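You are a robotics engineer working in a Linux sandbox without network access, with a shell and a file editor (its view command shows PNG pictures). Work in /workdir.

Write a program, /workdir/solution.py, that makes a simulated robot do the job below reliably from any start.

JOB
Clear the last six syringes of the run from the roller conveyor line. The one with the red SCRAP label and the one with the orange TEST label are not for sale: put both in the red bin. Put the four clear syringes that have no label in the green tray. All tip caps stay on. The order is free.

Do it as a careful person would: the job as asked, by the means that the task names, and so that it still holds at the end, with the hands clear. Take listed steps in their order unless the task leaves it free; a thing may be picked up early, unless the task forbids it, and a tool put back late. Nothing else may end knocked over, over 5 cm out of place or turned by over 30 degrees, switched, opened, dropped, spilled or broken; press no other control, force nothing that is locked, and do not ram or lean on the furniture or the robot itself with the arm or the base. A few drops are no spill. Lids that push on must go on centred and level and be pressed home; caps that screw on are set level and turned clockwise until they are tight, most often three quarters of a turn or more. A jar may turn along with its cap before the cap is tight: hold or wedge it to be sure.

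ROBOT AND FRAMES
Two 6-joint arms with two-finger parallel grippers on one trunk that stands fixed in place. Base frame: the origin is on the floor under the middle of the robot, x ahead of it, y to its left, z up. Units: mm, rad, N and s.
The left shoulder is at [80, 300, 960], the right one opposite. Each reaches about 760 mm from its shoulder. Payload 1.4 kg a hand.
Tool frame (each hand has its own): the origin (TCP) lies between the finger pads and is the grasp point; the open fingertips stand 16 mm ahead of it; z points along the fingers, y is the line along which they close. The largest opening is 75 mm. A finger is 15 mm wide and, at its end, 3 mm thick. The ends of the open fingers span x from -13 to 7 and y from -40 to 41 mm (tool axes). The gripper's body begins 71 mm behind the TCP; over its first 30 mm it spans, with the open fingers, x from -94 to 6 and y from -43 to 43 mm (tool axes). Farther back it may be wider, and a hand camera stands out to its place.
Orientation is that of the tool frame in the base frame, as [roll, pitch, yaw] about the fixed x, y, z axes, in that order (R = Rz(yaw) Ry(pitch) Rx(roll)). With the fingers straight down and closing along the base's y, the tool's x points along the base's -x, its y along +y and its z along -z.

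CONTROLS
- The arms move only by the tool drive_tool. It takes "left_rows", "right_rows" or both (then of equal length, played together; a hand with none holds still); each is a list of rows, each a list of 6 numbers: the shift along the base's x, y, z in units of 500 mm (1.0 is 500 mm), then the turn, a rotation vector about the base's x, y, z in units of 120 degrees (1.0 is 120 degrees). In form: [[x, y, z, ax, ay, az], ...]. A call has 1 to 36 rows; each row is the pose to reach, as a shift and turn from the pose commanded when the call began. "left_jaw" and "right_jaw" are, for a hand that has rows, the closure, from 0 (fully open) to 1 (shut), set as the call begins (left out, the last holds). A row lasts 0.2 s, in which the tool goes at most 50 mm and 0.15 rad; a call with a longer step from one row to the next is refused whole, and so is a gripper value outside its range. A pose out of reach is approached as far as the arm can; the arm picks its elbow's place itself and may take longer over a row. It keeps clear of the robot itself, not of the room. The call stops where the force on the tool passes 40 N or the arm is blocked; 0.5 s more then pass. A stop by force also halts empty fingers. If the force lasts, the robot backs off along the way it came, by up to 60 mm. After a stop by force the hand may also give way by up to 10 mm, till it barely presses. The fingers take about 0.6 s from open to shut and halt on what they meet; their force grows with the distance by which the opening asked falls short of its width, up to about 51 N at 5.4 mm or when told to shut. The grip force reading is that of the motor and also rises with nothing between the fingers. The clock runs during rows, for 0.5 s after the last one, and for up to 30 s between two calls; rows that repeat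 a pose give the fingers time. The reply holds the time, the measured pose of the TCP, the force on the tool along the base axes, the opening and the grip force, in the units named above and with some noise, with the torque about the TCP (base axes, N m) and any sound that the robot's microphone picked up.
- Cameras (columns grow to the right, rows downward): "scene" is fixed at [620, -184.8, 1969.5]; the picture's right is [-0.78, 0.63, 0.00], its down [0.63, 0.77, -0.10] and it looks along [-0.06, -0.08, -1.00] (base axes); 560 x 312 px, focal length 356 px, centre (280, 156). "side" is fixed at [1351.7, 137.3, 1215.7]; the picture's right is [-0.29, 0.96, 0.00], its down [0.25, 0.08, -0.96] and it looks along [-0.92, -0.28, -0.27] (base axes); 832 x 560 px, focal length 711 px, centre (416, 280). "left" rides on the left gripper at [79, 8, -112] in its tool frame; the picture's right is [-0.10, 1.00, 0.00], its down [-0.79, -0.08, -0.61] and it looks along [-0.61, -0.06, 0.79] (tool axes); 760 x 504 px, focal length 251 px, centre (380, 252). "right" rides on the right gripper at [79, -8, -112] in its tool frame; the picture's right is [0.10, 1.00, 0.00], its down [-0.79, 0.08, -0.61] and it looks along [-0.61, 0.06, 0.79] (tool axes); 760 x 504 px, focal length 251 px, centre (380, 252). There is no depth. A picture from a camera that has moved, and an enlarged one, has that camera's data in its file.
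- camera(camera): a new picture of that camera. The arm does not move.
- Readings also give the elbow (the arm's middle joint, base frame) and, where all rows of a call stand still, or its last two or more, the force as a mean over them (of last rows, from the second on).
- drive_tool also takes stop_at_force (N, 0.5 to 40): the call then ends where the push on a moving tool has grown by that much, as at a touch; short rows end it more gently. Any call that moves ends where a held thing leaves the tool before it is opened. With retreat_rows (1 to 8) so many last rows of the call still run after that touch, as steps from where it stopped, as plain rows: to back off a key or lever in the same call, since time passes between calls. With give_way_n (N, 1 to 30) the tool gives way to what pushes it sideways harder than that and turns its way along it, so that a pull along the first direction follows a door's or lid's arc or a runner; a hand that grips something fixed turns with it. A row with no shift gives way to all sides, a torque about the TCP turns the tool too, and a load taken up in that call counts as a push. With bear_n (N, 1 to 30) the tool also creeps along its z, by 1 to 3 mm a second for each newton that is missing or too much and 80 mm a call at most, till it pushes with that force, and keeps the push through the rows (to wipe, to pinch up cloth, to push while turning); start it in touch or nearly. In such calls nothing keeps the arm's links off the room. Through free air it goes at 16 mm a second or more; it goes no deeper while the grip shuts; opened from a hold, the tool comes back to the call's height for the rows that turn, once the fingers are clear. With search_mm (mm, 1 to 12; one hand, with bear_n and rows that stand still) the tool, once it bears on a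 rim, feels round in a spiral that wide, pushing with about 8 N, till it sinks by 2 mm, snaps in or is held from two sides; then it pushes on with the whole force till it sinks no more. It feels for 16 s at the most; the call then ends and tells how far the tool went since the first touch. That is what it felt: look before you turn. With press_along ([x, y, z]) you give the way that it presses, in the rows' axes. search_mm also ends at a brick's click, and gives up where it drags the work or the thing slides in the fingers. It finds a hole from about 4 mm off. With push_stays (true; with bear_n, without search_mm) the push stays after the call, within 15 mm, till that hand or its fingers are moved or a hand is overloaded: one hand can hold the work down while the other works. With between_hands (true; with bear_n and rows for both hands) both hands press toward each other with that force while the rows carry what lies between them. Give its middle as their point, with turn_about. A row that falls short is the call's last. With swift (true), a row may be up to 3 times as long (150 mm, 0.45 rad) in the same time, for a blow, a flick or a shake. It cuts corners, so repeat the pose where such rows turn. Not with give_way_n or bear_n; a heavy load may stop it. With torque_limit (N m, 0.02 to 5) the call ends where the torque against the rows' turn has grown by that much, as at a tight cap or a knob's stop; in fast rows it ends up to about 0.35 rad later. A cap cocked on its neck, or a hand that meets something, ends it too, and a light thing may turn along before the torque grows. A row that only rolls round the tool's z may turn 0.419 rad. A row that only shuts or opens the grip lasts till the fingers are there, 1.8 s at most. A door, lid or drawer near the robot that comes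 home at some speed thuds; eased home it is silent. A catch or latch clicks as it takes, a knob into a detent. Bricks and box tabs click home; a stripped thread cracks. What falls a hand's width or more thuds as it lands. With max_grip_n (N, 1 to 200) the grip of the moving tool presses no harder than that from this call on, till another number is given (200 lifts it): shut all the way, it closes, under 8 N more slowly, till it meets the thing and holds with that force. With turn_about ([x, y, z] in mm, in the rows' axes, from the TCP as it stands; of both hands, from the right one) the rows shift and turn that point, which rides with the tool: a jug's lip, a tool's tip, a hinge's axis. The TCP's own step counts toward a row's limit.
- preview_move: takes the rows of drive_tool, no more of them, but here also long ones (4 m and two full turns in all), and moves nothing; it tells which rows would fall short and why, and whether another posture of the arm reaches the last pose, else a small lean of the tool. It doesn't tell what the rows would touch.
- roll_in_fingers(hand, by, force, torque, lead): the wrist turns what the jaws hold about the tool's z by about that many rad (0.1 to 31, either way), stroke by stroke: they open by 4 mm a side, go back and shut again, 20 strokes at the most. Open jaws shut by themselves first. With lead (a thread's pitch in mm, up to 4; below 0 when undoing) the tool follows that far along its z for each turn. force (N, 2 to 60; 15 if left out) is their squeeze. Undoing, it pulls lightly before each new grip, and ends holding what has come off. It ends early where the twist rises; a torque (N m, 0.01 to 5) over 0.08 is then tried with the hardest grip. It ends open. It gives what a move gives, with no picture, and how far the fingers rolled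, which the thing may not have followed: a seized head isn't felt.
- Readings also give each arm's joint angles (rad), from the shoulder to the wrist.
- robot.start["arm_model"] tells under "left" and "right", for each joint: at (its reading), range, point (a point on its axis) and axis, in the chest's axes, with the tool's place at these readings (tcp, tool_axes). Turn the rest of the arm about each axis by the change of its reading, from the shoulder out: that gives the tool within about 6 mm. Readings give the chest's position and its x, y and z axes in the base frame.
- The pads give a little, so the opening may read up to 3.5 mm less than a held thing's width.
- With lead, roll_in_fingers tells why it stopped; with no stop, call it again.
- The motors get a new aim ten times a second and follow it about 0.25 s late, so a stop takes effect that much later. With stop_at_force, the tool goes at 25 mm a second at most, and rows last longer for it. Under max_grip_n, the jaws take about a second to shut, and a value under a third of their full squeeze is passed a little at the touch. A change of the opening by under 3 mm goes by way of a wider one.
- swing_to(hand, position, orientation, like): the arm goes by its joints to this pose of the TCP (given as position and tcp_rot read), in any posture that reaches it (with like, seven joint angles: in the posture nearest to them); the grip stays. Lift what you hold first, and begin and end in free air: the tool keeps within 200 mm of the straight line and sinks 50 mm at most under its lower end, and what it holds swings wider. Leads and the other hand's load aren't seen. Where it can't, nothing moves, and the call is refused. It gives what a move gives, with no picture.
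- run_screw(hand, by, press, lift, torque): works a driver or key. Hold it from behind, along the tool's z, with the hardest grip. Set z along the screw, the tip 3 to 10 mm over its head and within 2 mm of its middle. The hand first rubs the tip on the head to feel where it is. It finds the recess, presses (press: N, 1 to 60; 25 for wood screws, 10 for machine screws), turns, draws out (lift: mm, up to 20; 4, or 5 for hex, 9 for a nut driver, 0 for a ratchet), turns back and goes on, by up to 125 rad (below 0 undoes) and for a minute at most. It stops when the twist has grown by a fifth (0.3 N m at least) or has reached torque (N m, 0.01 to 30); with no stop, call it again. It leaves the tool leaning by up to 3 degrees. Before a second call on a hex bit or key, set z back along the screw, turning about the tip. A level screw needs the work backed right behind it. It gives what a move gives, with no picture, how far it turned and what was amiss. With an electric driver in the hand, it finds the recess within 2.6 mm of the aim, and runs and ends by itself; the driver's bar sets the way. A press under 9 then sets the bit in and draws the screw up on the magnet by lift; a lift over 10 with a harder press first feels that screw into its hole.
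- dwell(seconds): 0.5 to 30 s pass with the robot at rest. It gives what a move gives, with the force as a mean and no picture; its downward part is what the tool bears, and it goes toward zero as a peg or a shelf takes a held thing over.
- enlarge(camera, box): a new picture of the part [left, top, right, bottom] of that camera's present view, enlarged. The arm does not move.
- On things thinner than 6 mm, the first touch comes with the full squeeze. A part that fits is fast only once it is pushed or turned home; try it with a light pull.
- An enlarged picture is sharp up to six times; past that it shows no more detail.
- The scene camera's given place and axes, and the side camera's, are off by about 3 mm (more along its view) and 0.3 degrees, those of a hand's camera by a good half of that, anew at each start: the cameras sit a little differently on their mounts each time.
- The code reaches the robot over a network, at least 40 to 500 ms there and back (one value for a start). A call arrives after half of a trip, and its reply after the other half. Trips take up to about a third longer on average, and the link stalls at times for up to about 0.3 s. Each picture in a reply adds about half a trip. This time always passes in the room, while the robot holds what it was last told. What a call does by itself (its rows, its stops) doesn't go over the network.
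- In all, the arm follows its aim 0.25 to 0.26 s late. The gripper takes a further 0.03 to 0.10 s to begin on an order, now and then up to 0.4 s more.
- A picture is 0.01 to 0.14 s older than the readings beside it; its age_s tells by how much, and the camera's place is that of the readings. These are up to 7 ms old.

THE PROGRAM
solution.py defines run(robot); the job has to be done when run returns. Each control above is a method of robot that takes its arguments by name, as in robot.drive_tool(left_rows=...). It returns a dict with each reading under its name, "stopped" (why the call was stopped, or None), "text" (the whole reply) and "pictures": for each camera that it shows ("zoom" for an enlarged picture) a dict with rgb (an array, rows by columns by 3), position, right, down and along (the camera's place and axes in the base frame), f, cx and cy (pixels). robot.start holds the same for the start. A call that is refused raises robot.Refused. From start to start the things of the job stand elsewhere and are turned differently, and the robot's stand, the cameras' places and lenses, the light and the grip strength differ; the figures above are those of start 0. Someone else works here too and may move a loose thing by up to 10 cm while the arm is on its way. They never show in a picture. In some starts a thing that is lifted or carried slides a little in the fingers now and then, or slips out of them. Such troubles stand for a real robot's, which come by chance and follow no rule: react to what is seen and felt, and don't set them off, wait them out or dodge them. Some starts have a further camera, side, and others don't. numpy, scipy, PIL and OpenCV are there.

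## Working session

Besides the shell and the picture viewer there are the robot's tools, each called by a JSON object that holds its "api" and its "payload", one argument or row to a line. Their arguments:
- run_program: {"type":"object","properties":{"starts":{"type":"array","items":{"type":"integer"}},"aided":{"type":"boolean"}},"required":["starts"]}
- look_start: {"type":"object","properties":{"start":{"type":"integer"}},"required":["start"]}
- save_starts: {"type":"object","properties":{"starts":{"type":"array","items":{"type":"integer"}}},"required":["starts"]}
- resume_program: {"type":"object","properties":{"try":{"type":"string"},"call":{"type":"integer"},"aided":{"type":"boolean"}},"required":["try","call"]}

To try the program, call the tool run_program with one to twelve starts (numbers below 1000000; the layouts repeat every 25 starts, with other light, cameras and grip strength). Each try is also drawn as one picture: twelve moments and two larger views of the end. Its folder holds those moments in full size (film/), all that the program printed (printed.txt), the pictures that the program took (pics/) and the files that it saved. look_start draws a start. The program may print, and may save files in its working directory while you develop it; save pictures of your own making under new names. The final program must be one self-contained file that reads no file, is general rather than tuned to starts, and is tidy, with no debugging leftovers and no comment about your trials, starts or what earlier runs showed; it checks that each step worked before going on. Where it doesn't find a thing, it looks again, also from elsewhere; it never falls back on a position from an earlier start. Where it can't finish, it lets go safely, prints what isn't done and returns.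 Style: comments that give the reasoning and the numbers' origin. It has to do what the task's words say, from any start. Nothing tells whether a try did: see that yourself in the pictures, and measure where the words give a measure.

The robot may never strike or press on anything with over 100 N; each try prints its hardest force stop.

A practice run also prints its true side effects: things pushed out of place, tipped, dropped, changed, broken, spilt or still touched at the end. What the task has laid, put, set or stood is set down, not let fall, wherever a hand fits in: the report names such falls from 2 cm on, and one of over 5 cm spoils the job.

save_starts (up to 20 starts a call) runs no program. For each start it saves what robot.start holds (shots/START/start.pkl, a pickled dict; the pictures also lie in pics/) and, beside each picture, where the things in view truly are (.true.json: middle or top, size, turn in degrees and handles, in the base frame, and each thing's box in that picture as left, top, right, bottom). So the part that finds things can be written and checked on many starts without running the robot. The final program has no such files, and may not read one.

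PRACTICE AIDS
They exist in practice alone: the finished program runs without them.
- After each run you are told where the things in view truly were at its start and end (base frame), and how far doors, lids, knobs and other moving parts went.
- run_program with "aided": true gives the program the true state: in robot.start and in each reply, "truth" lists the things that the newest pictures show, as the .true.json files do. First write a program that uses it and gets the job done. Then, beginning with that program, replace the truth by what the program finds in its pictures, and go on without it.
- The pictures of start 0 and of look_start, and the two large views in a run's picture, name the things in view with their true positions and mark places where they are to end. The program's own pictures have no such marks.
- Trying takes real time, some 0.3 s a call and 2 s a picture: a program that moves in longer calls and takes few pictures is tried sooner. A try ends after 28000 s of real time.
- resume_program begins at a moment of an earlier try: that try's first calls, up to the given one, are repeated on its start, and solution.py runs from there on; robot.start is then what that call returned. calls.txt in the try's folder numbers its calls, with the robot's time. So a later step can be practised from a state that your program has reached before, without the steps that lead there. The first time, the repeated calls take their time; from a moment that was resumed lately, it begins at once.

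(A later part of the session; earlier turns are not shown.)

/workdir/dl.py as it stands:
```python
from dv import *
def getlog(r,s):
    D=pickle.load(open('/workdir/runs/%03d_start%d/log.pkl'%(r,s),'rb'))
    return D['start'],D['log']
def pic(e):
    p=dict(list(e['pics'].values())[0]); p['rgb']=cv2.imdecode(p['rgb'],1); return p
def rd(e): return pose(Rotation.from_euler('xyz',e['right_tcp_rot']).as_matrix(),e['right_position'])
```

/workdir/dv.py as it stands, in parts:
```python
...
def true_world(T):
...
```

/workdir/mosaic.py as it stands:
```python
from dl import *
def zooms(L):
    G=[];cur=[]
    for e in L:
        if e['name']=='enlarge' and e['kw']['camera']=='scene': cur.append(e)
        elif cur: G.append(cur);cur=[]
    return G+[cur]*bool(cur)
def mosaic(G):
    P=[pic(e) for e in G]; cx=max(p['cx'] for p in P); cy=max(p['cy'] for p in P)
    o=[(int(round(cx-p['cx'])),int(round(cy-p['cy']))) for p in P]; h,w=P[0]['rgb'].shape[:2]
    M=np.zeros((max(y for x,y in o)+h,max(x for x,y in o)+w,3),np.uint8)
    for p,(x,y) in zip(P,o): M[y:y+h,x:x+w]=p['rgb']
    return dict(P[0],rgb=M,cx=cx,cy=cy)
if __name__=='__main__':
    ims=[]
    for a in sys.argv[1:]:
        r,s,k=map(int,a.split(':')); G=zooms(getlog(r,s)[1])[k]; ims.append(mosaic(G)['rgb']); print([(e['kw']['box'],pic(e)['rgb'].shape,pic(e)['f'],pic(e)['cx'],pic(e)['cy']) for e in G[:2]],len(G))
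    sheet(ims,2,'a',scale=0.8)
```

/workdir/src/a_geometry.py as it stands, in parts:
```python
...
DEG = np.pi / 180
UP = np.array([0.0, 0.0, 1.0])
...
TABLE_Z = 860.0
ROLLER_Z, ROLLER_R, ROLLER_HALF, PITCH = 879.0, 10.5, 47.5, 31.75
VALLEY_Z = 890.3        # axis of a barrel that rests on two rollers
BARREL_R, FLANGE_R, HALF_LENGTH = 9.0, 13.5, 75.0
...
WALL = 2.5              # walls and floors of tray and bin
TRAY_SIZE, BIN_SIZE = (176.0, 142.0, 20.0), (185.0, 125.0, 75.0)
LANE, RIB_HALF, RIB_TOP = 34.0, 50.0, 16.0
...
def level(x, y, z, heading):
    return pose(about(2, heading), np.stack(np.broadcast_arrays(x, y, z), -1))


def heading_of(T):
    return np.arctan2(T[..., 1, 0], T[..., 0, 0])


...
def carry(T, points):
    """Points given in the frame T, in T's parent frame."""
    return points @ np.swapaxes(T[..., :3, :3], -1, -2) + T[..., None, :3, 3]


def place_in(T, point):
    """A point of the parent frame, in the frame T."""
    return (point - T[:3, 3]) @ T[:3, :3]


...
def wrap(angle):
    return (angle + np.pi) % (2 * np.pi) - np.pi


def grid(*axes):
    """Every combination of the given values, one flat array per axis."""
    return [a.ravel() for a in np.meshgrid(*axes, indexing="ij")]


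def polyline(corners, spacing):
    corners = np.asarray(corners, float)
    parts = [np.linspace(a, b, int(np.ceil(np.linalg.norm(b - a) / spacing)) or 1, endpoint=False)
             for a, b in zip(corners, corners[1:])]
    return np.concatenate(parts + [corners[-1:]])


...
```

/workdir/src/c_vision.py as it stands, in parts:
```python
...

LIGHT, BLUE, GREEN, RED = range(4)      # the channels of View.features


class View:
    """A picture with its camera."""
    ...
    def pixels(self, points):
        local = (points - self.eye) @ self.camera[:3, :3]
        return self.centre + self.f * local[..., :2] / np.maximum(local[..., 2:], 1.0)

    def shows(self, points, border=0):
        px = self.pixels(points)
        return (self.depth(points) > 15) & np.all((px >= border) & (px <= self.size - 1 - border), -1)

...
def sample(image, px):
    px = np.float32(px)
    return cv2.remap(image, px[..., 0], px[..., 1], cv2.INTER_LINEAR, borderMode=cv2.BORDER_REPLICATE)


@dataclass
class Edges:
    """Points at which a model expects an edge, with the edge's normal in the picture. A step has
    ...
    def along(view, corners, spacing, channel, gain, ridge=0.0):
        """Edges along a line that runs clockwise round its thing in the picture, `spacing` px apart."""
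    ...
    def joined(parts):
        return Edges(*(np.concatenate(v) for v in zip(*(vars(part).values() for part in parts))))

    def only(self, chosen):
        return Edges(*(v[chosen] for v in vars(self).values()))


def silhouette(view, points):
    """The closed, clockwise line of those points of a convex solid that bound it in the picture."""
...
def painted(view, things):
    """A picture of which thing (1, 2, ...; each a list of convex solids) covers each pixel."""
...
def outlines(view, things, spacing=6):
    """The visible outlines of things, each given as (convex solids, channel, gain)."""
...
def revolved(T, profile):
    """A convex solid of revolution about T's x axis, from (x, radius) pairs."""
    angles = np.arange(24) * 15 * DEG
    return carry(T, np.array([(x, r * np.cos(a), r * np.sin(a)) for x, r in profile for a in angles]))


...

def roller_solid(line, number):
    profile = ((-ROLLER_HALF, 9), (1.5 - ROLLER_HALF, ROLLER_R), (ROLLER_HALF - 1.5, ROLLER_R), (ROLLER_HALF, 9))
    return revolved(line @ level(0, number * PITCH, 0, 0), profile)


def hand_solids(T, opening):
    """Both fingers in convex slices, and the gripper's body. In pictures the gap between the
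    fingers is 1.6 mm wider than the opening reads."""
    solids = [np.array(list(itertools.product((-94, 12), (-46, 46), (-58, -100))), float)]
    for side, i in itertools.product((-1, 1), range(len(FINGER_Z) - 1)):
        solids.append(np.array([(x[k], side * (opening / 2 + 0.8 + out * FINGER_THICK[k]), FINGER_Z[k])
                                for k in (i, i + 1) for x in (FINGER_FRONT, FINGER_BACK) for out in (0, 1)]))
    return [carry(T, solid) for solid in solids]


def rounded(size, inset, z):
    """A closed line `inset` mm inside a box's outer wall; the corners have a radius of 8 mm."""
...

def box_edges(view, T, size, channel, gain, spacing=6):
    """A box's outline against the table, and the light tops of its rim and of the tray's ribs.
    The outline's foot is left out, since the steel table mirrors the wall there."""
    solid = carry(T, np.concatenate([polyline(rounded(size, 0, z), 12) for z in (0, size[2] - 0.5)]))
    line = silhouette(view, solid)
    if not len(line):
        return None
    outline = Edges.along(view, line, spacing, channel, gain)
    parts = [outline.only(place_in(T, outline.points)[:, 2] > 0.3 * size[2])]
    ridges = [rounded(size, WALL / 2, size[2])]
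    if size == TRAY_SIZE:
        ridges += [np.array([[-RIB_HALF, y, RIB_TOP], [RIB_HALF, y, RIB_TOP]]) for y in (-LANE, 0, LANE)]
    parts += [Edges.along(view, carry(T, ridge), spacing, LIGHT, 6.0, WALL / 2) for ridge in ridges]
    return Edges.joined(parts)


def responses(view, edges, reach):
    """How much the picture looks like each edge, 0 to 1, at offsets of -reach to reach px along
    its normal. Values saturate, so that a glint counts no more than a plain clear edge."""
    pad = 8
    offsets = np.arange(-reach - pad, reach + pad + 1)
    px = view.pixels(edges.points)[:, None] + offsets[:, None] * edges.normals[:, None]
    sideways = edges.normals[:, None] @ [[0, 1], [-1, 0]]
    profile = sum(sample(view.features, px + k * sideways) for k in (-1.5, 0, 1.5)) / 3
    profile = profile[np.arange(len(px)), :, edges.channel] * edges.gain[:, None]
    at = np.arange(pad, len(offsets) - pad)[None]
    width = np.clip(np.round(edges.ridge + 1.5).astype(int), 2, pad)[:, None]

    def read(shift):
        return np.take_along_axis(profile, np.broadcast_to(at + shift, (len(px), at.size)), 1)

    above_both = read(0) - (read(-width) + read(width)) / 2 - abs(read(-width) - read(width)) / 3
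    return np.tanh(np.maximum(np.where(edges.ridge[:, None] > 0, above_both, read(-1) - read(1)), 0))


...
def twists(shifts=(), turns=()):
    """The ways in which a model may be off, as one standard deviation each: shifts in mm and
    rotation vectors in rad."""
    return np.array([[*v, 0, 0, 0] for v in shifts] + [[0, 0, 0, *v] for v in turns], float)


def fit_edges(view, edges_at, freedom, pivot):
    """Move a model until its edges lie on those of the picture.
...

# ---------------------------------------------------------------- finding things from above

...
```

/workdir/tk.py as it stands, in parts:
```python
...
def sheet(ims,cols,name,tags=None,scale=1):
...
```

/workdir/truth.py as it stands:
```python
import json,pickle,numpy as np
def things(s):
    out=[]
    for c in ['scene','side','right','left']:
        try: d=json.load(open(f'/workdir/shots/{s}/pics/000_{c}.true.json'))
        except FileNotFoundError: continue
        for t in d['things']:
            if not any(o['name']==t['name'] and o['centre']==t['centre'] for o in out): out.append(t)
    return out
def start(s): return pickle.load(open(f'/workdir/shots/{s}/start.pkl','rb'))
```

View /workdir/view/a.png

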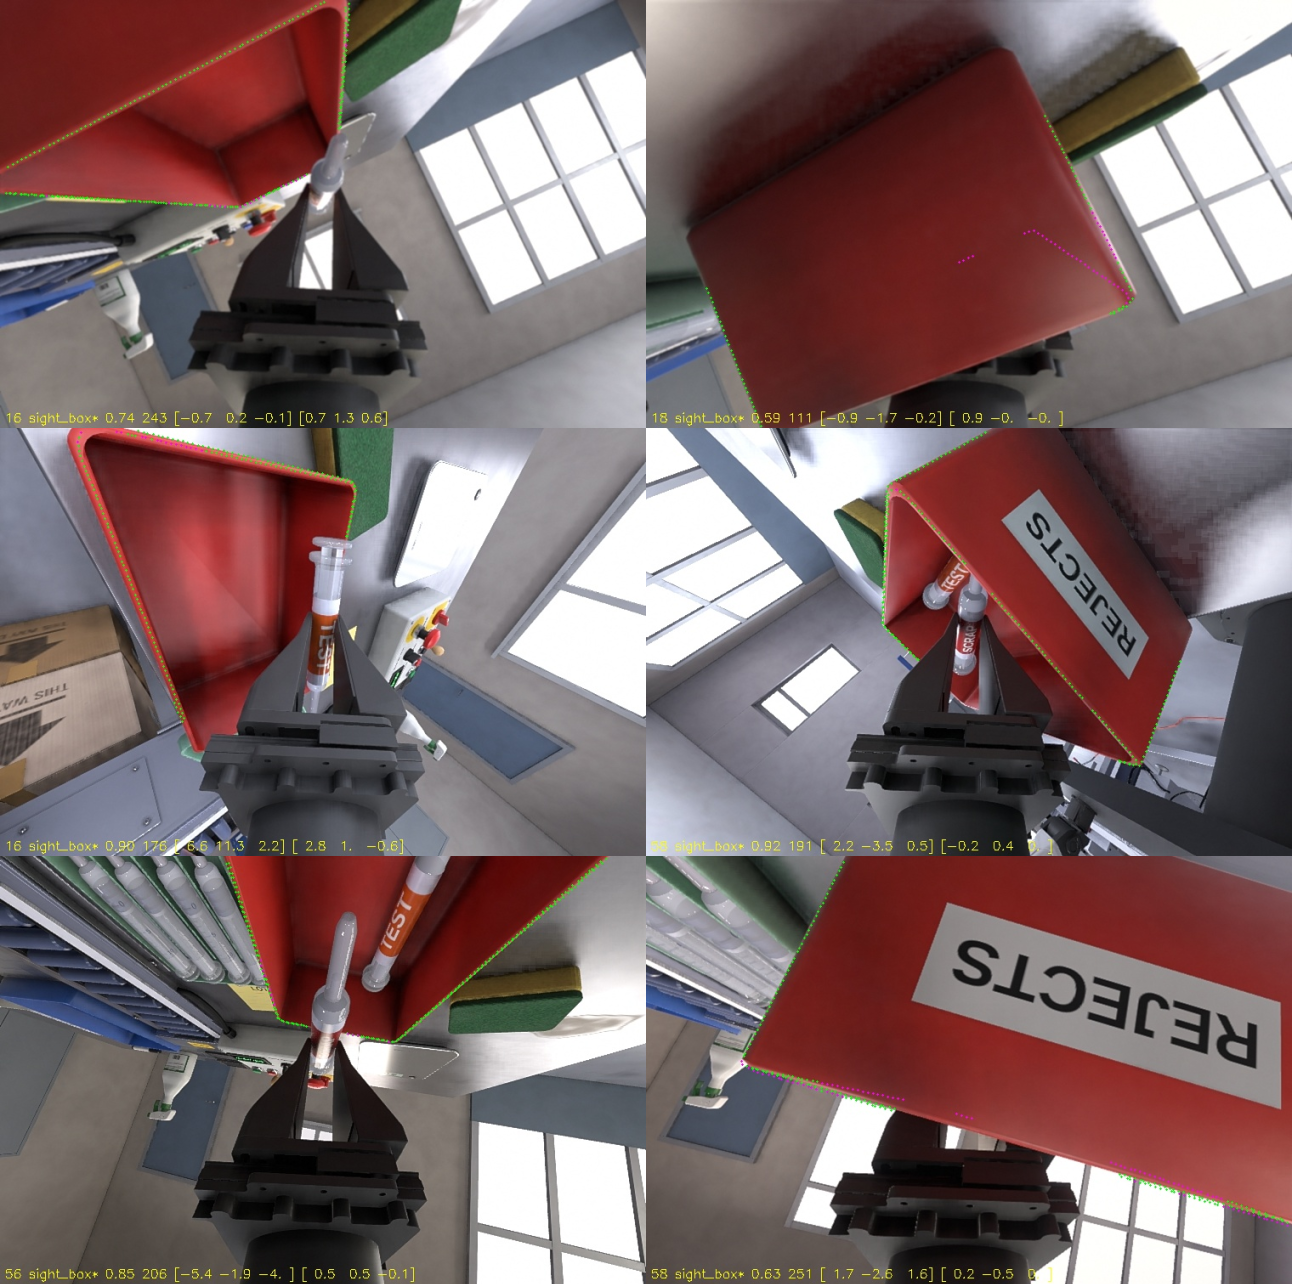

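```bash
cd /workdir; python - <<'EOF'
p='src/c_vision.py'; s=open(p).read()
s=s.replace("""LIGHT, BLUE, GREEN, RED = range(4)      # the channels of View.features
""","""LIGHT, BLUE, GREEN, RED = range(4)      # the channels of View.features
ANY = 4                                 # stands for a change of either sign in any of them
""")
old=s[s.index("    profile = sum(sample(view.features, px + k * sideways)"):s.index("@dataclass\nclass Fit")]
new='''    profile = sum(sample(view.features, px + k * sideways) for k in (-1.5, 0, 1.5)) / 3
    rows, at = np.arange(len(px))[:, None], np.arange(pad, len(offsets) - pad)
    width = np.clip(np.round(edges.ridge + 1.5).astype(int), 2, pad)[:, None]
    inner, outer = profile[rows, at - width], profile[rows, at + width]
    ridge = profile[rows, at] - (inner + outer) / 2 - abs(inner - outer) / 3
    change = np.where(edges.ridge[:, None, None] > 0, ridge, profile[rows, at - 1] - profile[rows, at + 1])
    change = np.dstack([change, np.linalg.norm(change, axis=-1)])[rows[:, 0], :, edges.channel]
    return np.tanh(np.maximum(change * edges.gain[:, None], 0))


'''
s=s.replace(old,new)
s=s[:s.index("# ---------------------------------------------------------------- finding things from above")].rstrip()+"\n"
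open(p,'w').write(s)
EOF
cat > src/c_wsurvey.py <<'EOF'


# ---------------------------------------------------------------- finding things from above

# The part of the room that the right arm can work in, with a border (lowest and highest x, y).
AREA = np.array([[0.0, -850.0], [1000.0, 350.0]])


@dataclass(frozen=True)
class Box:
    name: str
    size: tuple
    channel: int
    tint: float     # how far its colour channel lies above that of the grey table


TRAY = Box("green tray", TRAY_SIZE, GREEN, 0.14)
BIN = Box("red bin", BIN_SIZE, RED, 0.6)


def sharpened(robot, picture, points, zoom=3):
    """The scene camera's picture, larger, with enlarged tiles pasted in wherever these points are."""
    size = np.array(picture["rgb"].shape[1::-1])
    whole = dict(picture, rgb=cv2.resize(picture["rgb"], None, fx=zoom, fy=zoom),
                 **{key: zoom * picture[key] for key in ("f", "cx", "cy")})
    px, tile = np.clip(View(picture).pixels(points), 0, size - 1), size // zoom
    count = np.ptp(px, axis=0) // tile + 1
    first = ((px.min(0) + px.max(0) - count * tile) / 2).round()
    for index in np.unique(np.clip((px - first) // tile, 0, count - 1), axis=0):
        corner = np.clip(first + index * tile, 0, size - tile)
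        part = robot.enlarge(camera="scene", box=[int(v) for v in (*corner, *(corner + tile))])["pictures"]["zoom"]
        scale = whole["f"] / part["f"]
        left, top = np.array([whole["cx"] - scale * part["cx"], whole["cy"] - scale * part["cy"]]) - zoom * corner
        warp = np.array([[scale, 0, left + (scale - 1) / 2], [0, scale, top + (scale - 1) / 2]])
        rgb = cv2.warpAffine(part["rgb"], warp, tuple(map(int, zoom * tile)), borderMode=cv2.BORDER_REPLICATE)
        (x0, y0), (x1, y1) = np.int32([zoom * corner, zoom * (corner + tile)])
        # Each tile has an exposure of its own.
        gain = whole["rgb"][y0:y1, x0:x1].mean((0, 1)) / rgb.mean((0, 1))
        whole["rgb"][y0:y1, x0:x1] = np.clip(rgb * gain, 0, 255)
    return View(whole)


class Plan:
    """A level plane of a view, resampled as a map: columns along x, rows along y."""

    def __init__(self, view, z, cell, area=AREA):
        self.cell = cell
        x, y = np.meshgrid(*(np.arange(low, high, cell) for low, high in area.T))
        self.points = np.stack([x, y, np.full(x.shape, z)], -1)
        self.px, self.seen = view.pixels(self.points), view.shows(self.points)
        self.features = sample(view.features, self.px)

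    def match(self, image, pattern, radius, headings):
        """How well pattern(x, y), a function of a thing's own axes, fits at each place, and at
        which of the headings it fits best there."""
        n = int(radius / self.cell)
        x, y = np.meshgrid(*[np.arange(-n, n + 1) * self.cell] * 2)
        image = np.float32(image * self.seen)
        best, best_heading = np.full(image.shape, -np.inf), np.zeros(image.shape)
        for heading in headings:
            c, s = np.cos(heading), np.sin(heading)
            kernel = np.float32(pattern(c * x + s * y, c * y - s * x))
            score = cv2.filter2D(image, -1, kernel / kernel[kernel > 0].sum(), borderType=cv2.BORDER_CONSTANT)
            best_heading[score > best] = heading
            best = np.maximum(best, score)
        return best, best_heading

    def peak(self, score, heading):
        at = np.unravel_index(score.argmax(), score.shape)
        return score[at], level(*self.points[at], heading[at])


def on_surface(T, mm, degrees):
    """The freedom of a thing that stays level at its height."""
    return twists(mm * T[:3, :2].T, [degrees * DEG * UP])


def spot_box(view, box):
    """The pose of a box, or None: a patch of its colour and size, with none of that colour round it."""
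    plan = Plan(view, TABLE_Z + 0.7 * box.size[2], 4.0)
    colour = plan.features[..., box.channel]
    colour = ramp(colour - np.median(colour[plan.seen]), 0.25 * box.tint, 0.75 * box.tint)
    # Closing bridges the syringes that may lie in it.
    colour = cv2.morphologyEx(colour, cv2.MORPH_CLOSE, cv2.getStructuringElement(cv2.MORPH_ELLIPSE, (9, 9)))

    def pattern(x, y):
        outside = np.maximum(abs(x) - box.size[0] / 2, abs(y) - box.size[1] / 2)
        return (outside < 0) - 1.0 * ((outside >= 0) & (outside < 24))

    score, T = plan.peak(*plan.match(colour, pattern, 150, np.arange(0, 180, 5) * DEG))
    T[2, 3] = TABLE_Z
    return T if score > 0.4 else None


def fit_box(view, box, T):
    fit = fit_edges(view, lambda move: box_edges(view, move @ T, box, 4), on_surface(T, 8, 5), T[:3, 3])
    return fit.move @ T if fit.support > 0.45 else None


def spot_line(view):
    """The frame of the conveyor, or None: x along a roller, y along the line. Eleven rollers in a
    row, blue with dark gaps, are matched; nothing else in the room has their pitch."""
    plan = Plan(view, ROLLER_Z + 3, 3.0)
    blueness = plan.features[..., BLUE] - plan.features[..., LIGHT]
    stripes = np.clip(blueness - np.median(blueness[plan.seen]), 0, 0.4)

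    def pattern(x, y):
        return np.cos(2 * np.pi * y / PITCH) * (abs(x) < ROLLER_HALF) * (abs(y) < 5.5 * PITCH)

    score, T = plan.peak(*plan.match(stripes, pattern, 185, np.arange(0, 180, 2) * DEG))
    T[2, 3] = ROLLER_Z
    return T if score > 0.025 else None


def fit_line(view, T, near):
    """Follow the rollers from the rough frame T to those by the point `near`."""
    goal = round(place_in(T, near)[1] / PITCH)
    for step in (goal // 2, goal - goal // 2):
        T = T @ level(0, step * PITCH, 0, 0)
        fit = fit_edges(view, lambda move: outlines(view, rollers(move @ T, -10, 10), 4),
                        twists([9 * T[:3, 0], 5 * T[:3, 1]], [1.5 * DEG * UP]), T[:3, 3])
        T = fit.move @ T
    return T if fit.support > 0.3 else None


def standing_out(view, line, boxes, before):
    """For each pixel, from 0 to 1, how far it stands out as a syringe would: light on the rollers,
    colourless in a box, and elsewhere different from an earlier view of the cell (if any)."""
    def regions(places):
        band = carry(line, np.array([(x, y, VALLEY_Z - ROLLER_Z) for x in (-56, 56) for y in (-700, 700)]))
        return painted(view, [[polyline(band, 40)]] + [[box_solid(T, box)] for box, T in places.items()])

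    region, features = regions(boxes), view.features
    image = np.zeros(region.shape, np.float32)
    if before is not None:
        old_view, old_boxes = before
        change = features[..., :2] - old_view.features[..., :2]
        change = abs(change - cv2.blur(change, (61, 61))).max(-1)
        image = cv2.blur(ramp(change, 0.05, 0.15), (3, 3))
        image[cv2.dilate(np.maximum(region, regions(old_boxes)), np.ones((3, 3))) > 0] = 0
    light = features[..., LIGHT][region == 1]
    image[region == 1] = ramp(light - np.median(light), 0.2, 0.55) if light.size else 0
    for number, box in enumerate(boxes, 2):
        inside = cv2.erode(np.uint8(region == number), np.ones((3, 3))) > 0
        colour = features[..., box.channel][inside]
        image[inside] = ramp(colour / np.percentile(colour, 75), 0.65, 0.25) if colour.size else 0
    return image


def spot_syringes(view, line, boxes, before):
    """Rough poses of what looks like a syringe, best first, on a plane between all their heights."""
    plan = Plan(view, 882.0, 2.0)
    image = sample(standing_out(view, line, boxes, before), plan.px)

    def pattern(x, y):
        radius = np.select([x < -HALF_LENGTH, x < -65, x < 35, x < HALF_LENGTH], [-5, FLANGE_R, BARREL_R, 4], -5)
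        return np.select([abs(y) < radius, (abs(y) < radius + 7) & (abs(x) < HALF_LENGTH + 6)], [1.0, -0.8], 0)

    score, heading = plan.match(image, pattern, 84, np.arange(0, 360, 5) * DEG)
    found = []
    while len(found) < 12:
        best, T = plan.peak(score, heading)
        if best < 0.2:
            break
        found.append((best, T))
        # Matches that lie along this one, or cross it, are the same syringe again.
        local = place_in(T, plan.points)
        across = abs(np.sin(heading - heading_of(T)))
        score[(abs(local[..., 0]) < 130) & (abs(local[..., 1]) < 14 + 50 * across)] = 0
    return found


def label_share(view, T):
    """The share of the barrel's middle that is red or orange."""
    x, y = grid(np.arange(-32, 8, 2.0), [-3, 0, 3])
    points = carry(T, np.c_[x, y, np.zeros(len(x))])
    return float(np.mean(sample(view.features, view.pixels(points)[None])[0, :, RED] > 0.4))
EOF
python - <<'EOF'
p='/workdir/src/c_vision.py'; s=open(p).read()
old=s[s.index("def box_edges("):s.index("def responses(")]
new='''def box_solid(T, box):
    return carry(T, np.concatenate([polyline(rounded(box.size, 0, z), 12) for z in (0, box.size[2] - 0.5)]))


def box_edges(view, T, box, spacing=6):
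    """A box's outline against the table, and the light tops of its rim and of the tray's ribs.
    The outline's foot is left out, since the steel table mirrors the wall there."""
    line = silhouette(view, box_solid(T, box))
    if not len(line):
        return None
    outline = Edges.along(view, line, spacing, box.channel, 1.4 / box.tint)
    parts = [outline.only(place_in(T, outline.points)[:, 2] > 0.3 * box.size[2])]
    ridges = [rounded(box.size, WALL / 2, box.size[2])]
    if box is TRAY:
        ridges += [np.array([[-RIB_HALF, y, RIB_TOP], [RIB_HALF, y, RIB_TOP]]) for y in (-LANE, 0, LANE)]
    parts += [Edges.along(view, carry(T, ridge), spacing, LIGHT, 6.0, WALL / 2) for ridge in ridges]
    return Edges.joined(parts)


'''
s=s.replace(old,new)
old=s[s.index("def roller_solid("):s.index("def hand_solids(")]
new='''def rollers(line, first, last):
    """These rollers, as things for `outlines`: blue, with black gaps between them."""
    profile = ((-ROLLER_HALF, 9), (1.5 - ROLLER_HALF, ROLLER_R), (ROLLER_HALF - 1.5, ROLLER_R), (ROLLER_HALF, 9))
    return [([revolved(line @ level(0, k * PITCH, 0, 0), profile)], BLUE, 4.0) for k in range(first, last + 1)]


'''
s=s.replace(old,new)
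open(p,'w').write(s)
p='/workdir/src/a_geometry.py'; s=open(p).read()
s=s.replace('''def grid(''','''def ramp(value, zero, one):
    return np.clip((value - zero) / (one - zero), 0, 1)


def grid(''')
open(p,'w').write(s)
EOF
cat > t_survey.py <<'EOF'
from mosaic import *
class Fake:
    "serves enlargements from the logged tiles, blurry elsewhere"
    def __init__(s,whole,G):
        s.w=whole; s.k=pic(G[0])['f']/whole['f']; s.im=cv2.resize(whole['rgb'],None,fx=s.k,fy=s.k,interpolation=cv2.INTER_CUBIC)
        for e in G:
            p=pic(e); x=int(round(whole['cx']*s.k-p['cx'])); y=int(round(whole['cy']*s.k-p['cy'])); R=s.im[y:y+312,x:x+560]
            R[:]=np.clip(p['rgb']*(R.mean((0,1))/p['rgb'].mean((0,1))),0,255)[:R.shape[0],:R.shape[1]]
    def enlarge(s,camera,box):
        x0,y0,x1,y1=[int(round(v*s.k)) for v in box]
        return {'pictures':{'zoom':dict(s.w,rgb=s.im[y0:y1,x0:x1],f=s.w['f']*s.k,cx=s.w['cx']*s.k-x0,cy=s.w['cy']*s.k-y0)}}
ims=[]
for a in sys.argv[1:]:
    r,s=map(int,a.split(':')); st,L=getlog(r,s); before=None; line=None; W=true_world(TR.things(s%25))
    for G in zooms(L):
        e=L[G[0]['n']-2]; whole=pic(e); v=View(whole); t=time.time()
        boxes={b:spot_box(v,b) for b in (TRAY,BIN)}; rough=spot_line(v)
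        pts=np.concatenate([box_solid(T,b) for b,T in boxes.items()]+[carry(rough,np.c_[np.zeros(50),np.linspace(-700,700,50),np.zeros(50)])])
        v=sharpened(Fake(whole,G),whole,pts)
        boxes={b:fit_box(v,b,T) for b,T in boxes.items()}
        if line is None: line=fit_line(v,rough,(boxes[TRAY][:3,3]+[60,-300,900])/2)
        l=place_in(W['line'],line[:3,3]); print(a,'line %.1f %.1f %.1f'%(l[0],(l[1]+PITCH/2)%PITCH-PITCH/2,np.degrees(wrap(2*(heading_of(line)-heading_of(W['line'])))/2)),[(T[:2,3]-W[k][:2,3]).round(1) for T,k in zip(boxes.values(),('tray','bin'))])
        F=spot_syringes(v,line,boxes,before); so=standing_out(v,line,boxes,before)
        print('   ',*['%.2f (%.0f %.0f %.0f) L%.1f |'%(sc,*T[:2,3],heading_of(T)/DEG,label_share(v,T)) for sc,T in F],'%.1fs'%(time.time()-t))
        im=cv2.cvtColor(np.uint8(so*255),cv2.COLOR_GRAY2RGB)
        for sc,T in F: cv2.arrowedLine(im,*[tuple(np.int32(p)) for p in v.pixels(carry(T,np.array([[-75,0,0],[75,0,0.]])))],(255,0,0),1)
        ims.append(im[100:936,500:1150])
        before=before or (v,boxes)
sheet(ims[:4],4,'a',scale=0.6)
EOF
sed -i 's/\[a-e\]_/[a-e]_/' dv.py; python t_survey.py 8:23 8:4 8:2 8:3
```

```text
8:23 line 3.3 8.8 -0.0 [array([-7.5,  5.4]), array([-6. ,  5.8])]
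    0.75 (498 -546 90) L0.3 | 0.74 (990 -542 90) L0.0 | 0.73 (240 -542 90) L0.1 | 0.65 (370 -542 90) L0.0 | 0.64 (434 -550 90) L0.0 | 0.63 (306 -542 90) L0.0 | 0.62 (562 -554 90) L0.0 | 0.33 (924 -610 -175) L0.0 | 2.2s
8:23 line 3.3 8.8 -0.0 [array([-7.7,  5.3]), array([-12.5,   5. ])]
    0.81 (700 -310 -70) L0.0 | 0.76 (670 -324 -75) L0.0 | 0.75 (990 -542 90) L0.0 | 0.75 (636 -336 -75) L0.0 | 0.74 (604 -336 105) L0.0 | 0.65 (328 -628 180) L0.0 | 0.61 (642 -108 -75) L0.9 | 0.61 (550 -628 0) L0.0 | 0.54 (682 -112 -95) L0.7 | 0.49 (144 -276 -160) L0.0 | 0.48 (714 -136 90) L0.0 | 0.46 (288 -492 0) L0.0 | 1.9s
8:4 line -1.8 -7.3 -0.3 [array([ 8.6, -0.7]), array([9.9, 0.3])]
    0.74 (462 -552 90) L0.4 | 0.74 (206 -546 90) L0.4 | 0.65 (398 -550 90) L0.0 | 0.65 (334 -548 90) L0.0 | 0.65 (270 -546 90) L0.0 | 0.62 (526 -560 90) L0.0 | 0.60 (990 -588 -90) L0.0 | 0.59 (958 -550 90) L0.0 | 0.30 (894 -618 -175) L0.0 | 2.0s
8:4 line -1.8 -7.3 -0.3 [array([ 8. , -1.6]), array([ 4.9, -0.5])]
    0.81 (646 -294 160) L0.0 | 0.79 (622 -354 155) L0.0 | 0.79 (606 -384 160) L0.0 | 0.78 (632 -322 160) L0.0 | 0.64 (516 -634 0) L0.0 | 0.63 (242 -632 180) L0.0 | 0.61 (372 -632 0) L0.0 | 0.60 (708 -114 170) L0.4 | 0.60 (716 -152 155) L0.7 | 0.60 (990 -588 -90) L0.0 | 0.58 (958 -550 90) L0.0 | 0.47 (166 -188 0) L0.0 | 1.9s
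8:2 line -3.8 -3.7 -0.0 [array([ 4.5, -1.4]), array([ 4.3, -1.5])]
    0.77 (154 -550 90) L0.4 | 0.76 (410 -552 90) L0.6 | 0.74 (218 -550 90) L0.0 | 0.74 (282 -554 90) L0.0 | 0.72 (346 -552 90) L0.0 | 0.68 (474 -552 90) L0.0 | 2.0s
8:2 line -3.8 -3.7 -0.0 [array([4.8, 0.1]), array([ 4.1, -0.3])]
    0.86 (590 -282 180) L0.0 | 0.83 (588 -312 180) L0.0 | 0.80 (588 -380 180) L0.0 | 0.78 (588 -348 180) L0.0 | 0.64 (162 -634 180) L0.0 | 0.61 (574 -180 170) L0.5 | 0.60 (464 -634 0) L0.0 | 0.56 (292 -634 180) L0.0 | 0.51 (582 -142 165) L0.7 | 0.49 (38 -180 130) L0.0 | 0.46 (132 -126 -140) L0.0 | 0.43 (136 -184 35) L0.0 | 1.9s
8:3 line -2.0 2.3 -0.1 [array([-1.3, -1.4]), array([-1.4, -2. ])]
    0.76 (200 -552 90) L0.3 | 0.74 (456 -554 90) L0.6 | 0.67 (264 -558 90) L0.0 | 0.67 (328 -556 90) L0.0 | 0.67 (520 -558 90) L0.0 | 0.65 (392 -558 90) L0.0 | 0.22 (520 -166 95) L0.3 | 0.22 (586 -614 -5) L0.0 | 2.0s
8:3 line -2.0 2.3 -0.1 [array([-1.2,  0.2]), array([-1.4, -2.1])]
    0.90 (624 -398 -170) L0.0 | 0.89 (616 -366 -170) L0.0 | 0.88 (614 -332 -170) L0.0 | 0.86 (606 -302 -170) L0.0 | 0.62 (612 -148 -175) L0.3 | 0.54 (618 -204 180) L1.0 | 0.54 (214 -632 180) L0.0 | 0.50 (344 -632 180) L0.0 | 0.48 (510 -632 0) L0.0 | 0.48 (46 -292 -165) L0.0 | 0.47 (292 -218 30) L0.0 | 0.45 (168 -236 30) L0.0 | 2.0s
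```

```bash
cd /workdir; ls; ls src; cat mk.sh; cat src/a_geometry.py src/b_arm.py
```

```text
dev_aided.py
dl.py
dv.py
e1.py
e2.py
e3.py
e4.py
e4s.py
fits.py
held.py
kin.py
lib.py
mk.sh
mosaic.py
nudge.py
pics
reach.py
runs
shots
solution.py
src
start0
t_fing.py
t_fit.py
t_plan.py
t_reach.py
t_spot.py
t_survey.py
tk.py
truth.py
view
a_geometry.py
b_arm.py
c_vision.py
c_wsurvey.py
d_motion.py
e_plan.py
f_job.py
#!/bin/bash
cat src/*.py $@ > solution.py; python -m pyflakes solution.py 2>/dev/null; python -c "import ast;ast.parse(open('solution.py').read())"
import itertools
from dataclasses import dataclass

import cv2
import numpy as np
from scipy.spatial.transform import Rotation

DEG = np.pi / 180
UP = np.array([0.0, 0.0, 1.0])

# Sizes of the cell's fixed parts and of the goods (mm), measured in enlarged pictures.
TABLE_Z = 860.0
ROLLER_Z, ROLLER_R, ROLLER_HALF, PITCH = 879.0, 10.5, 47.5, 31.75
VALLEY_Z = 890.3        # axis of a barrel that rests on two rollers
BARREL_R, FLANGE_R, HALF_LENGTH = 9.0, 13.5, 75.0
LYING = 11.0            # a syringe on a flat floor: its middle above that floor
WALL = 2.5              # walls and floors of tray and bin
TRAY_SIZE, BIN_SIZE = (176.0, 142.0, 20.0), (185.0, 125.0, 75.0)
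LANE, RIB_HALF, RIB_TOP = 34.0, 50.0, 16.0
LINE_HALF, LINE_TOP = 118.0, 890.0      # the conveyor's side covers

GRIP_FORCE = 30.0       # N
SLACK = 12.0            # mm of reach to keep in hand, for the arm's sag and for corrections
TRAVEL_GAP = 20.0       # mm between the travelling hand and anything else


# ---------------------------------------------------------------- poses

def pose(R, p):
    """4 x 4 poses from rotations and places; like most helpers here it takes batches."""
    R, p = np.asarray(R, float), np.asarray(p, float)
    T = np.zeros(np.broadcast_shapes(R.shape[:-2], p.shape[:-1]) + (4, 4))
    T[..., :3, :3], T[..., :3, 3], T[..., 3, 3] = R, p, 1.0
    return T


def turn(vector):
    """Rotation matrices from rotation vectors."""
    vector = np.asarray(vector, float)
    return Rotation.from_rotvec(vector.reshape(-1, 3)).as_matrix().reshape(vector.shape + (3,))


def about(axis, angle):
    return turn(np.multiply.outer(angle, np.eye(3)[axis]))


def turn_of(R):
    return Rotation.from_matrix(R).as_rotvec()


def level(x, y, z, heading):
    return pose(about(2, heading), np.stack(np.broadcast_arrays(x, y, z), -1))


def heading_of(T):
    return np.arctan2(T[..., 1, 0], T[..., 0, 0])


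def shifted(T, shift):
    return pose(T[..., :3, :3], T[..., :3, 3] + shift)


def carry(T, points):
    """Points given in the frame T, in T's parent frame."""
    return points @ np.swapaxes(T[..., :3, :3], -1, -2) + T[..., None, :3, 3]


def place_in(T, point):
    """A point of the parent frame, in the frame T."""
    return (point - T[:3, 3]) @ T[:3, :3]


def unit(v):
    return v / np.linalg.norm(v, axis=-1, keepdims=True)


def wrap(angle):
    return (angle + np.pi) % (2 * np.pi) - np.pi


def ramp(value, zero, one):
    return np.clip((value - zero) / (one - zero), 0, 1)


def grid(*axes):
    """Every combination of the given values, one flat array per axis."""
    return [a.ravel() for a in np.meshgrid(*axes, indexing="ij")]


def polyline(corners, spacing):
    corners = np.asarray(corners, float)
    parts = [np.linspace(a, b, int(np.ceil(np.linalg.norm(b - a) / spacing)) or 1, endpoint=False)
             for a, b in zip(corners, corners[1:])]
    return np.concatenate(parts + [corners[-1:]])


def tool_turn(heading, pitch, roll):
    """Fingers down with the tool's x (the camera's side) at this heading; then rolled about that
    level line and pitched about the closing line. A negative pitch lowers the camera."""
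    return about(2, heading) @ about(0, np.pi + np.asarray(roll)) @ about(1, pitch)


# ---------------------------------------------------------------- reach and clearance

class Reach:
    """Closed-form inverse kinematics of the right arm, from the robot's own arm model.

    The first joint swings an upright plane, the next three pitch within it, and the last two
    axes cross in the wrist point, which is fixed in the tool frame."""

    def __init__(self, start):
        model = start["arm_model"]["right"]
        real = [i for i, axis in enumerate(model["axis"]) if np.any(axis)]
        at, self.limits, point, axis = (np.array(model[key], float)[real]
                                        for key in ("at", "range", "point", "axis"))
        chest = pose(np.array(start["chest axes"]).T, start["chest position"])
        point, axis = carry(chest, point), unit(axis) @ chest[:3, :3].T
        tool = chest @ pose(np.array(model["tool_axes"]).T, model["tcp"])
        wrist = point[5] + axis[5] * ((point[4] - point[5]) @ axis[5])
        self.wrist = place_in(tool, wrist)
        self.foot = point[0]
        outward = np.cross(axis[1], UP)
        chain = np.array([point[1], point[2], point[3], wrist]) - self.foot
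        chain = chain @ outward + 1j * chain[:, 2]      # the arm's plane as complex numbers
        self.shoulder, self.links = chain[0], np.abs(np.diff(chain))
        self.zero = np.zeros(6)
        self.zero = at - self.joints(tool)[0]

    def joints(self, T):
        """Joint angles (elbow up) for tool poses, and the stretch left in the arm (mm)."""
        x, z = T[..., :3, 0], T[..., :3, 2]
        wrist = T[..., :3, :3] @ self.wrist + T[..., :3, 3] - self.foot
        outward = unit(wrist * [1, 1, 0])
        across = np.cross(UP, outward)
        last = unit(np.sum(z * outward, -1)[..., None] * outward + z[..., 2:] * UP)
        hand = np.sum(last * outward, -1) + 1j * last[..., 2]
        upper, lower, short = self.links
        span = np.sum(wrist * outward, -1) + 1j * wrist[..., 2] - short * hand - self.shoulder
        bend = np.arccos(np.clip((abs(span) ** 2 - upper ** 2 - lower ** 2) / (2 * upper * lower), -1, 1))
        rise = np.angle(span) + np.arctan2(lower * np.sin(bend), upper + lower * np.cos(bend))
        fifth = np.cross(across, last)
        q = np.stack([np.arctan2(outward[..., 1], outward[..., 0]), -rise, bend,
                      rise - bend - np.angle(hand), -np.arcsin(np.clip(np.sum(z * across, -1), -1, 1)),
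                      np.arctan2(np.sum(np.cross(fifth, x) * z, -1), np.sum(fifth * x, -1))], -1)
        middle = self.limits.mean(1)
        return wrap(q + self.zero - middle) + middle, upper + lower - abs(span)

    def slack(self, T):
        """How far poses are from the edge of the workspace, in mm. A joint's spare angle counts
        by a lever of 150 mm, about the distance from the wrist to the fingertips."""
        q, stretch = self.joints(T)
        spare = np.minimum(q - self.limits[:, 0], self.limits[:, 1] - q).min(-1)
        return np.minimum(stretch, 150 * spare)

    def bearing(self, p):
        """Heading from places back to the arm's foot: there the last joint is in mid-range."""
        return np.arctan2(self.foot[1] - p[..., 1], self.foot[0] - p[..., 0])

    def leaned(self, T, slack):
        """The poses, each leaned outward about its TCP just enough to have that much slack."""
        axis = np.cross(UP, unit((self.foot - T[:, :3, 3]) * [1, 1, 0]))
        leans = np.arange(0, 60, 0.5) * DEG
        tries = pose(turn(axis[:, None] * leans[:, None]) @ T[:, None, :3, :3], T[:, None, :3, 3])
        return tries[np.arange(len(T)), np.minimum(self.slack(tries), slack).argmax(1)]


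# A finger's outline in the tool frame, measured in pictures: for some heights z, its edge on
# the camera's side, its sloping back edge, and its thickness.
FINGER_Z = np.array([-55.0, -44.0, -31.0, -12.0, 16.0])
FINGER_FRONT = np.array([12.0, 11.0, 10.0, 8.4, 6.0])
FINGER_BACK = np.array([-92.0, -67.0, -47.0, -29.0, -6.0])
FINGER_THICK = np.array([19.0, 15.5, 11.0, 5.5, 2.5])
TIP = np.array([0.0, 0.0, 16.0])


def hand_points(opening):
    """Points on the fingers, the gripper's body, the camera and its rod, in the tool frame."""
    points = []
    for z in (16, 13, 10, 6, 2, -3, -9, -16, -24, -33, -44, -55):
        front, back, thick = (np.interp(z, FINGER_Z, v) for v in (FINGER_FRONT, FINGER_BACK, FINGER_THICK))
        for side in (-1, 1):
            y = side * (opening / 2 + thick)
            points.append(polyline([[back, y, z], [front, y, z]], 6 if z > 0 else 16))
    points.append(polyline([[8, -45, -66], [8, 45, -66], [-94, 45, -66], [-94, -45, -66], [8, -45, -66]], 13))
    points.append(polyline([[-14, -5, -114], [72, -8, -114]], 11))
    points.append(np.array([(x, y, z) for y in (-19, -8, 3)
                            for x, z in ((71, -120), (89, -106), (102, -123), (84, -137))]))
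    return np.concatenate(points)


def block(T, x, y, half_x, half_y, top):
    """An upright obstacle, placed in the frame T: middle, heading, half sizes and top height."""
    return [*carry(T, np.array([[x, y, 0.0]]))[0, :2], heading_of(T), half_x, half_y, top]


def box_blocks(T, size):
    x, y, top = size[0] / 2, size[1] / 2, TABLE_Z + size[2]
    return ([block(T, 0, 0, x, y, TABLE_Z + WALL)]
            + [block(T, s * (x - WALL / 2), 0, WALL / 2, y, top) for s in (-1, 1)]
            + [block(T, 0, s * (y - WALL / 2), x, WALL / 2, top) for s in (-1, 1)])


def lift_needed(points, margin, blocks):
    """How far each set of points must rise to stay `margin` clear of all blocks and the table.
    Blocks reach down to the floor, so a pose that is clear can also be left straight upward."""
    points = points.astype(np.float32)
    ground = np.full(points.shape[:-1], TABLE_Z, np.float32)
    for x, y, heading, half_x, half_y, top in np.float32(blocks):
        dx, dy, c, s = points[..., 0] - x, points[..., 1] - y, np.cos(heading), np.sin(heading)
        over = (abs(c * dx + s * dy) < half_x + margin) & (abs(c * dy - s * dx) < half_y + margin)
        ground[over] = np.maximum(ground[over], top)
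    return (ground + margin - points[..., 2]).max(-1)
```

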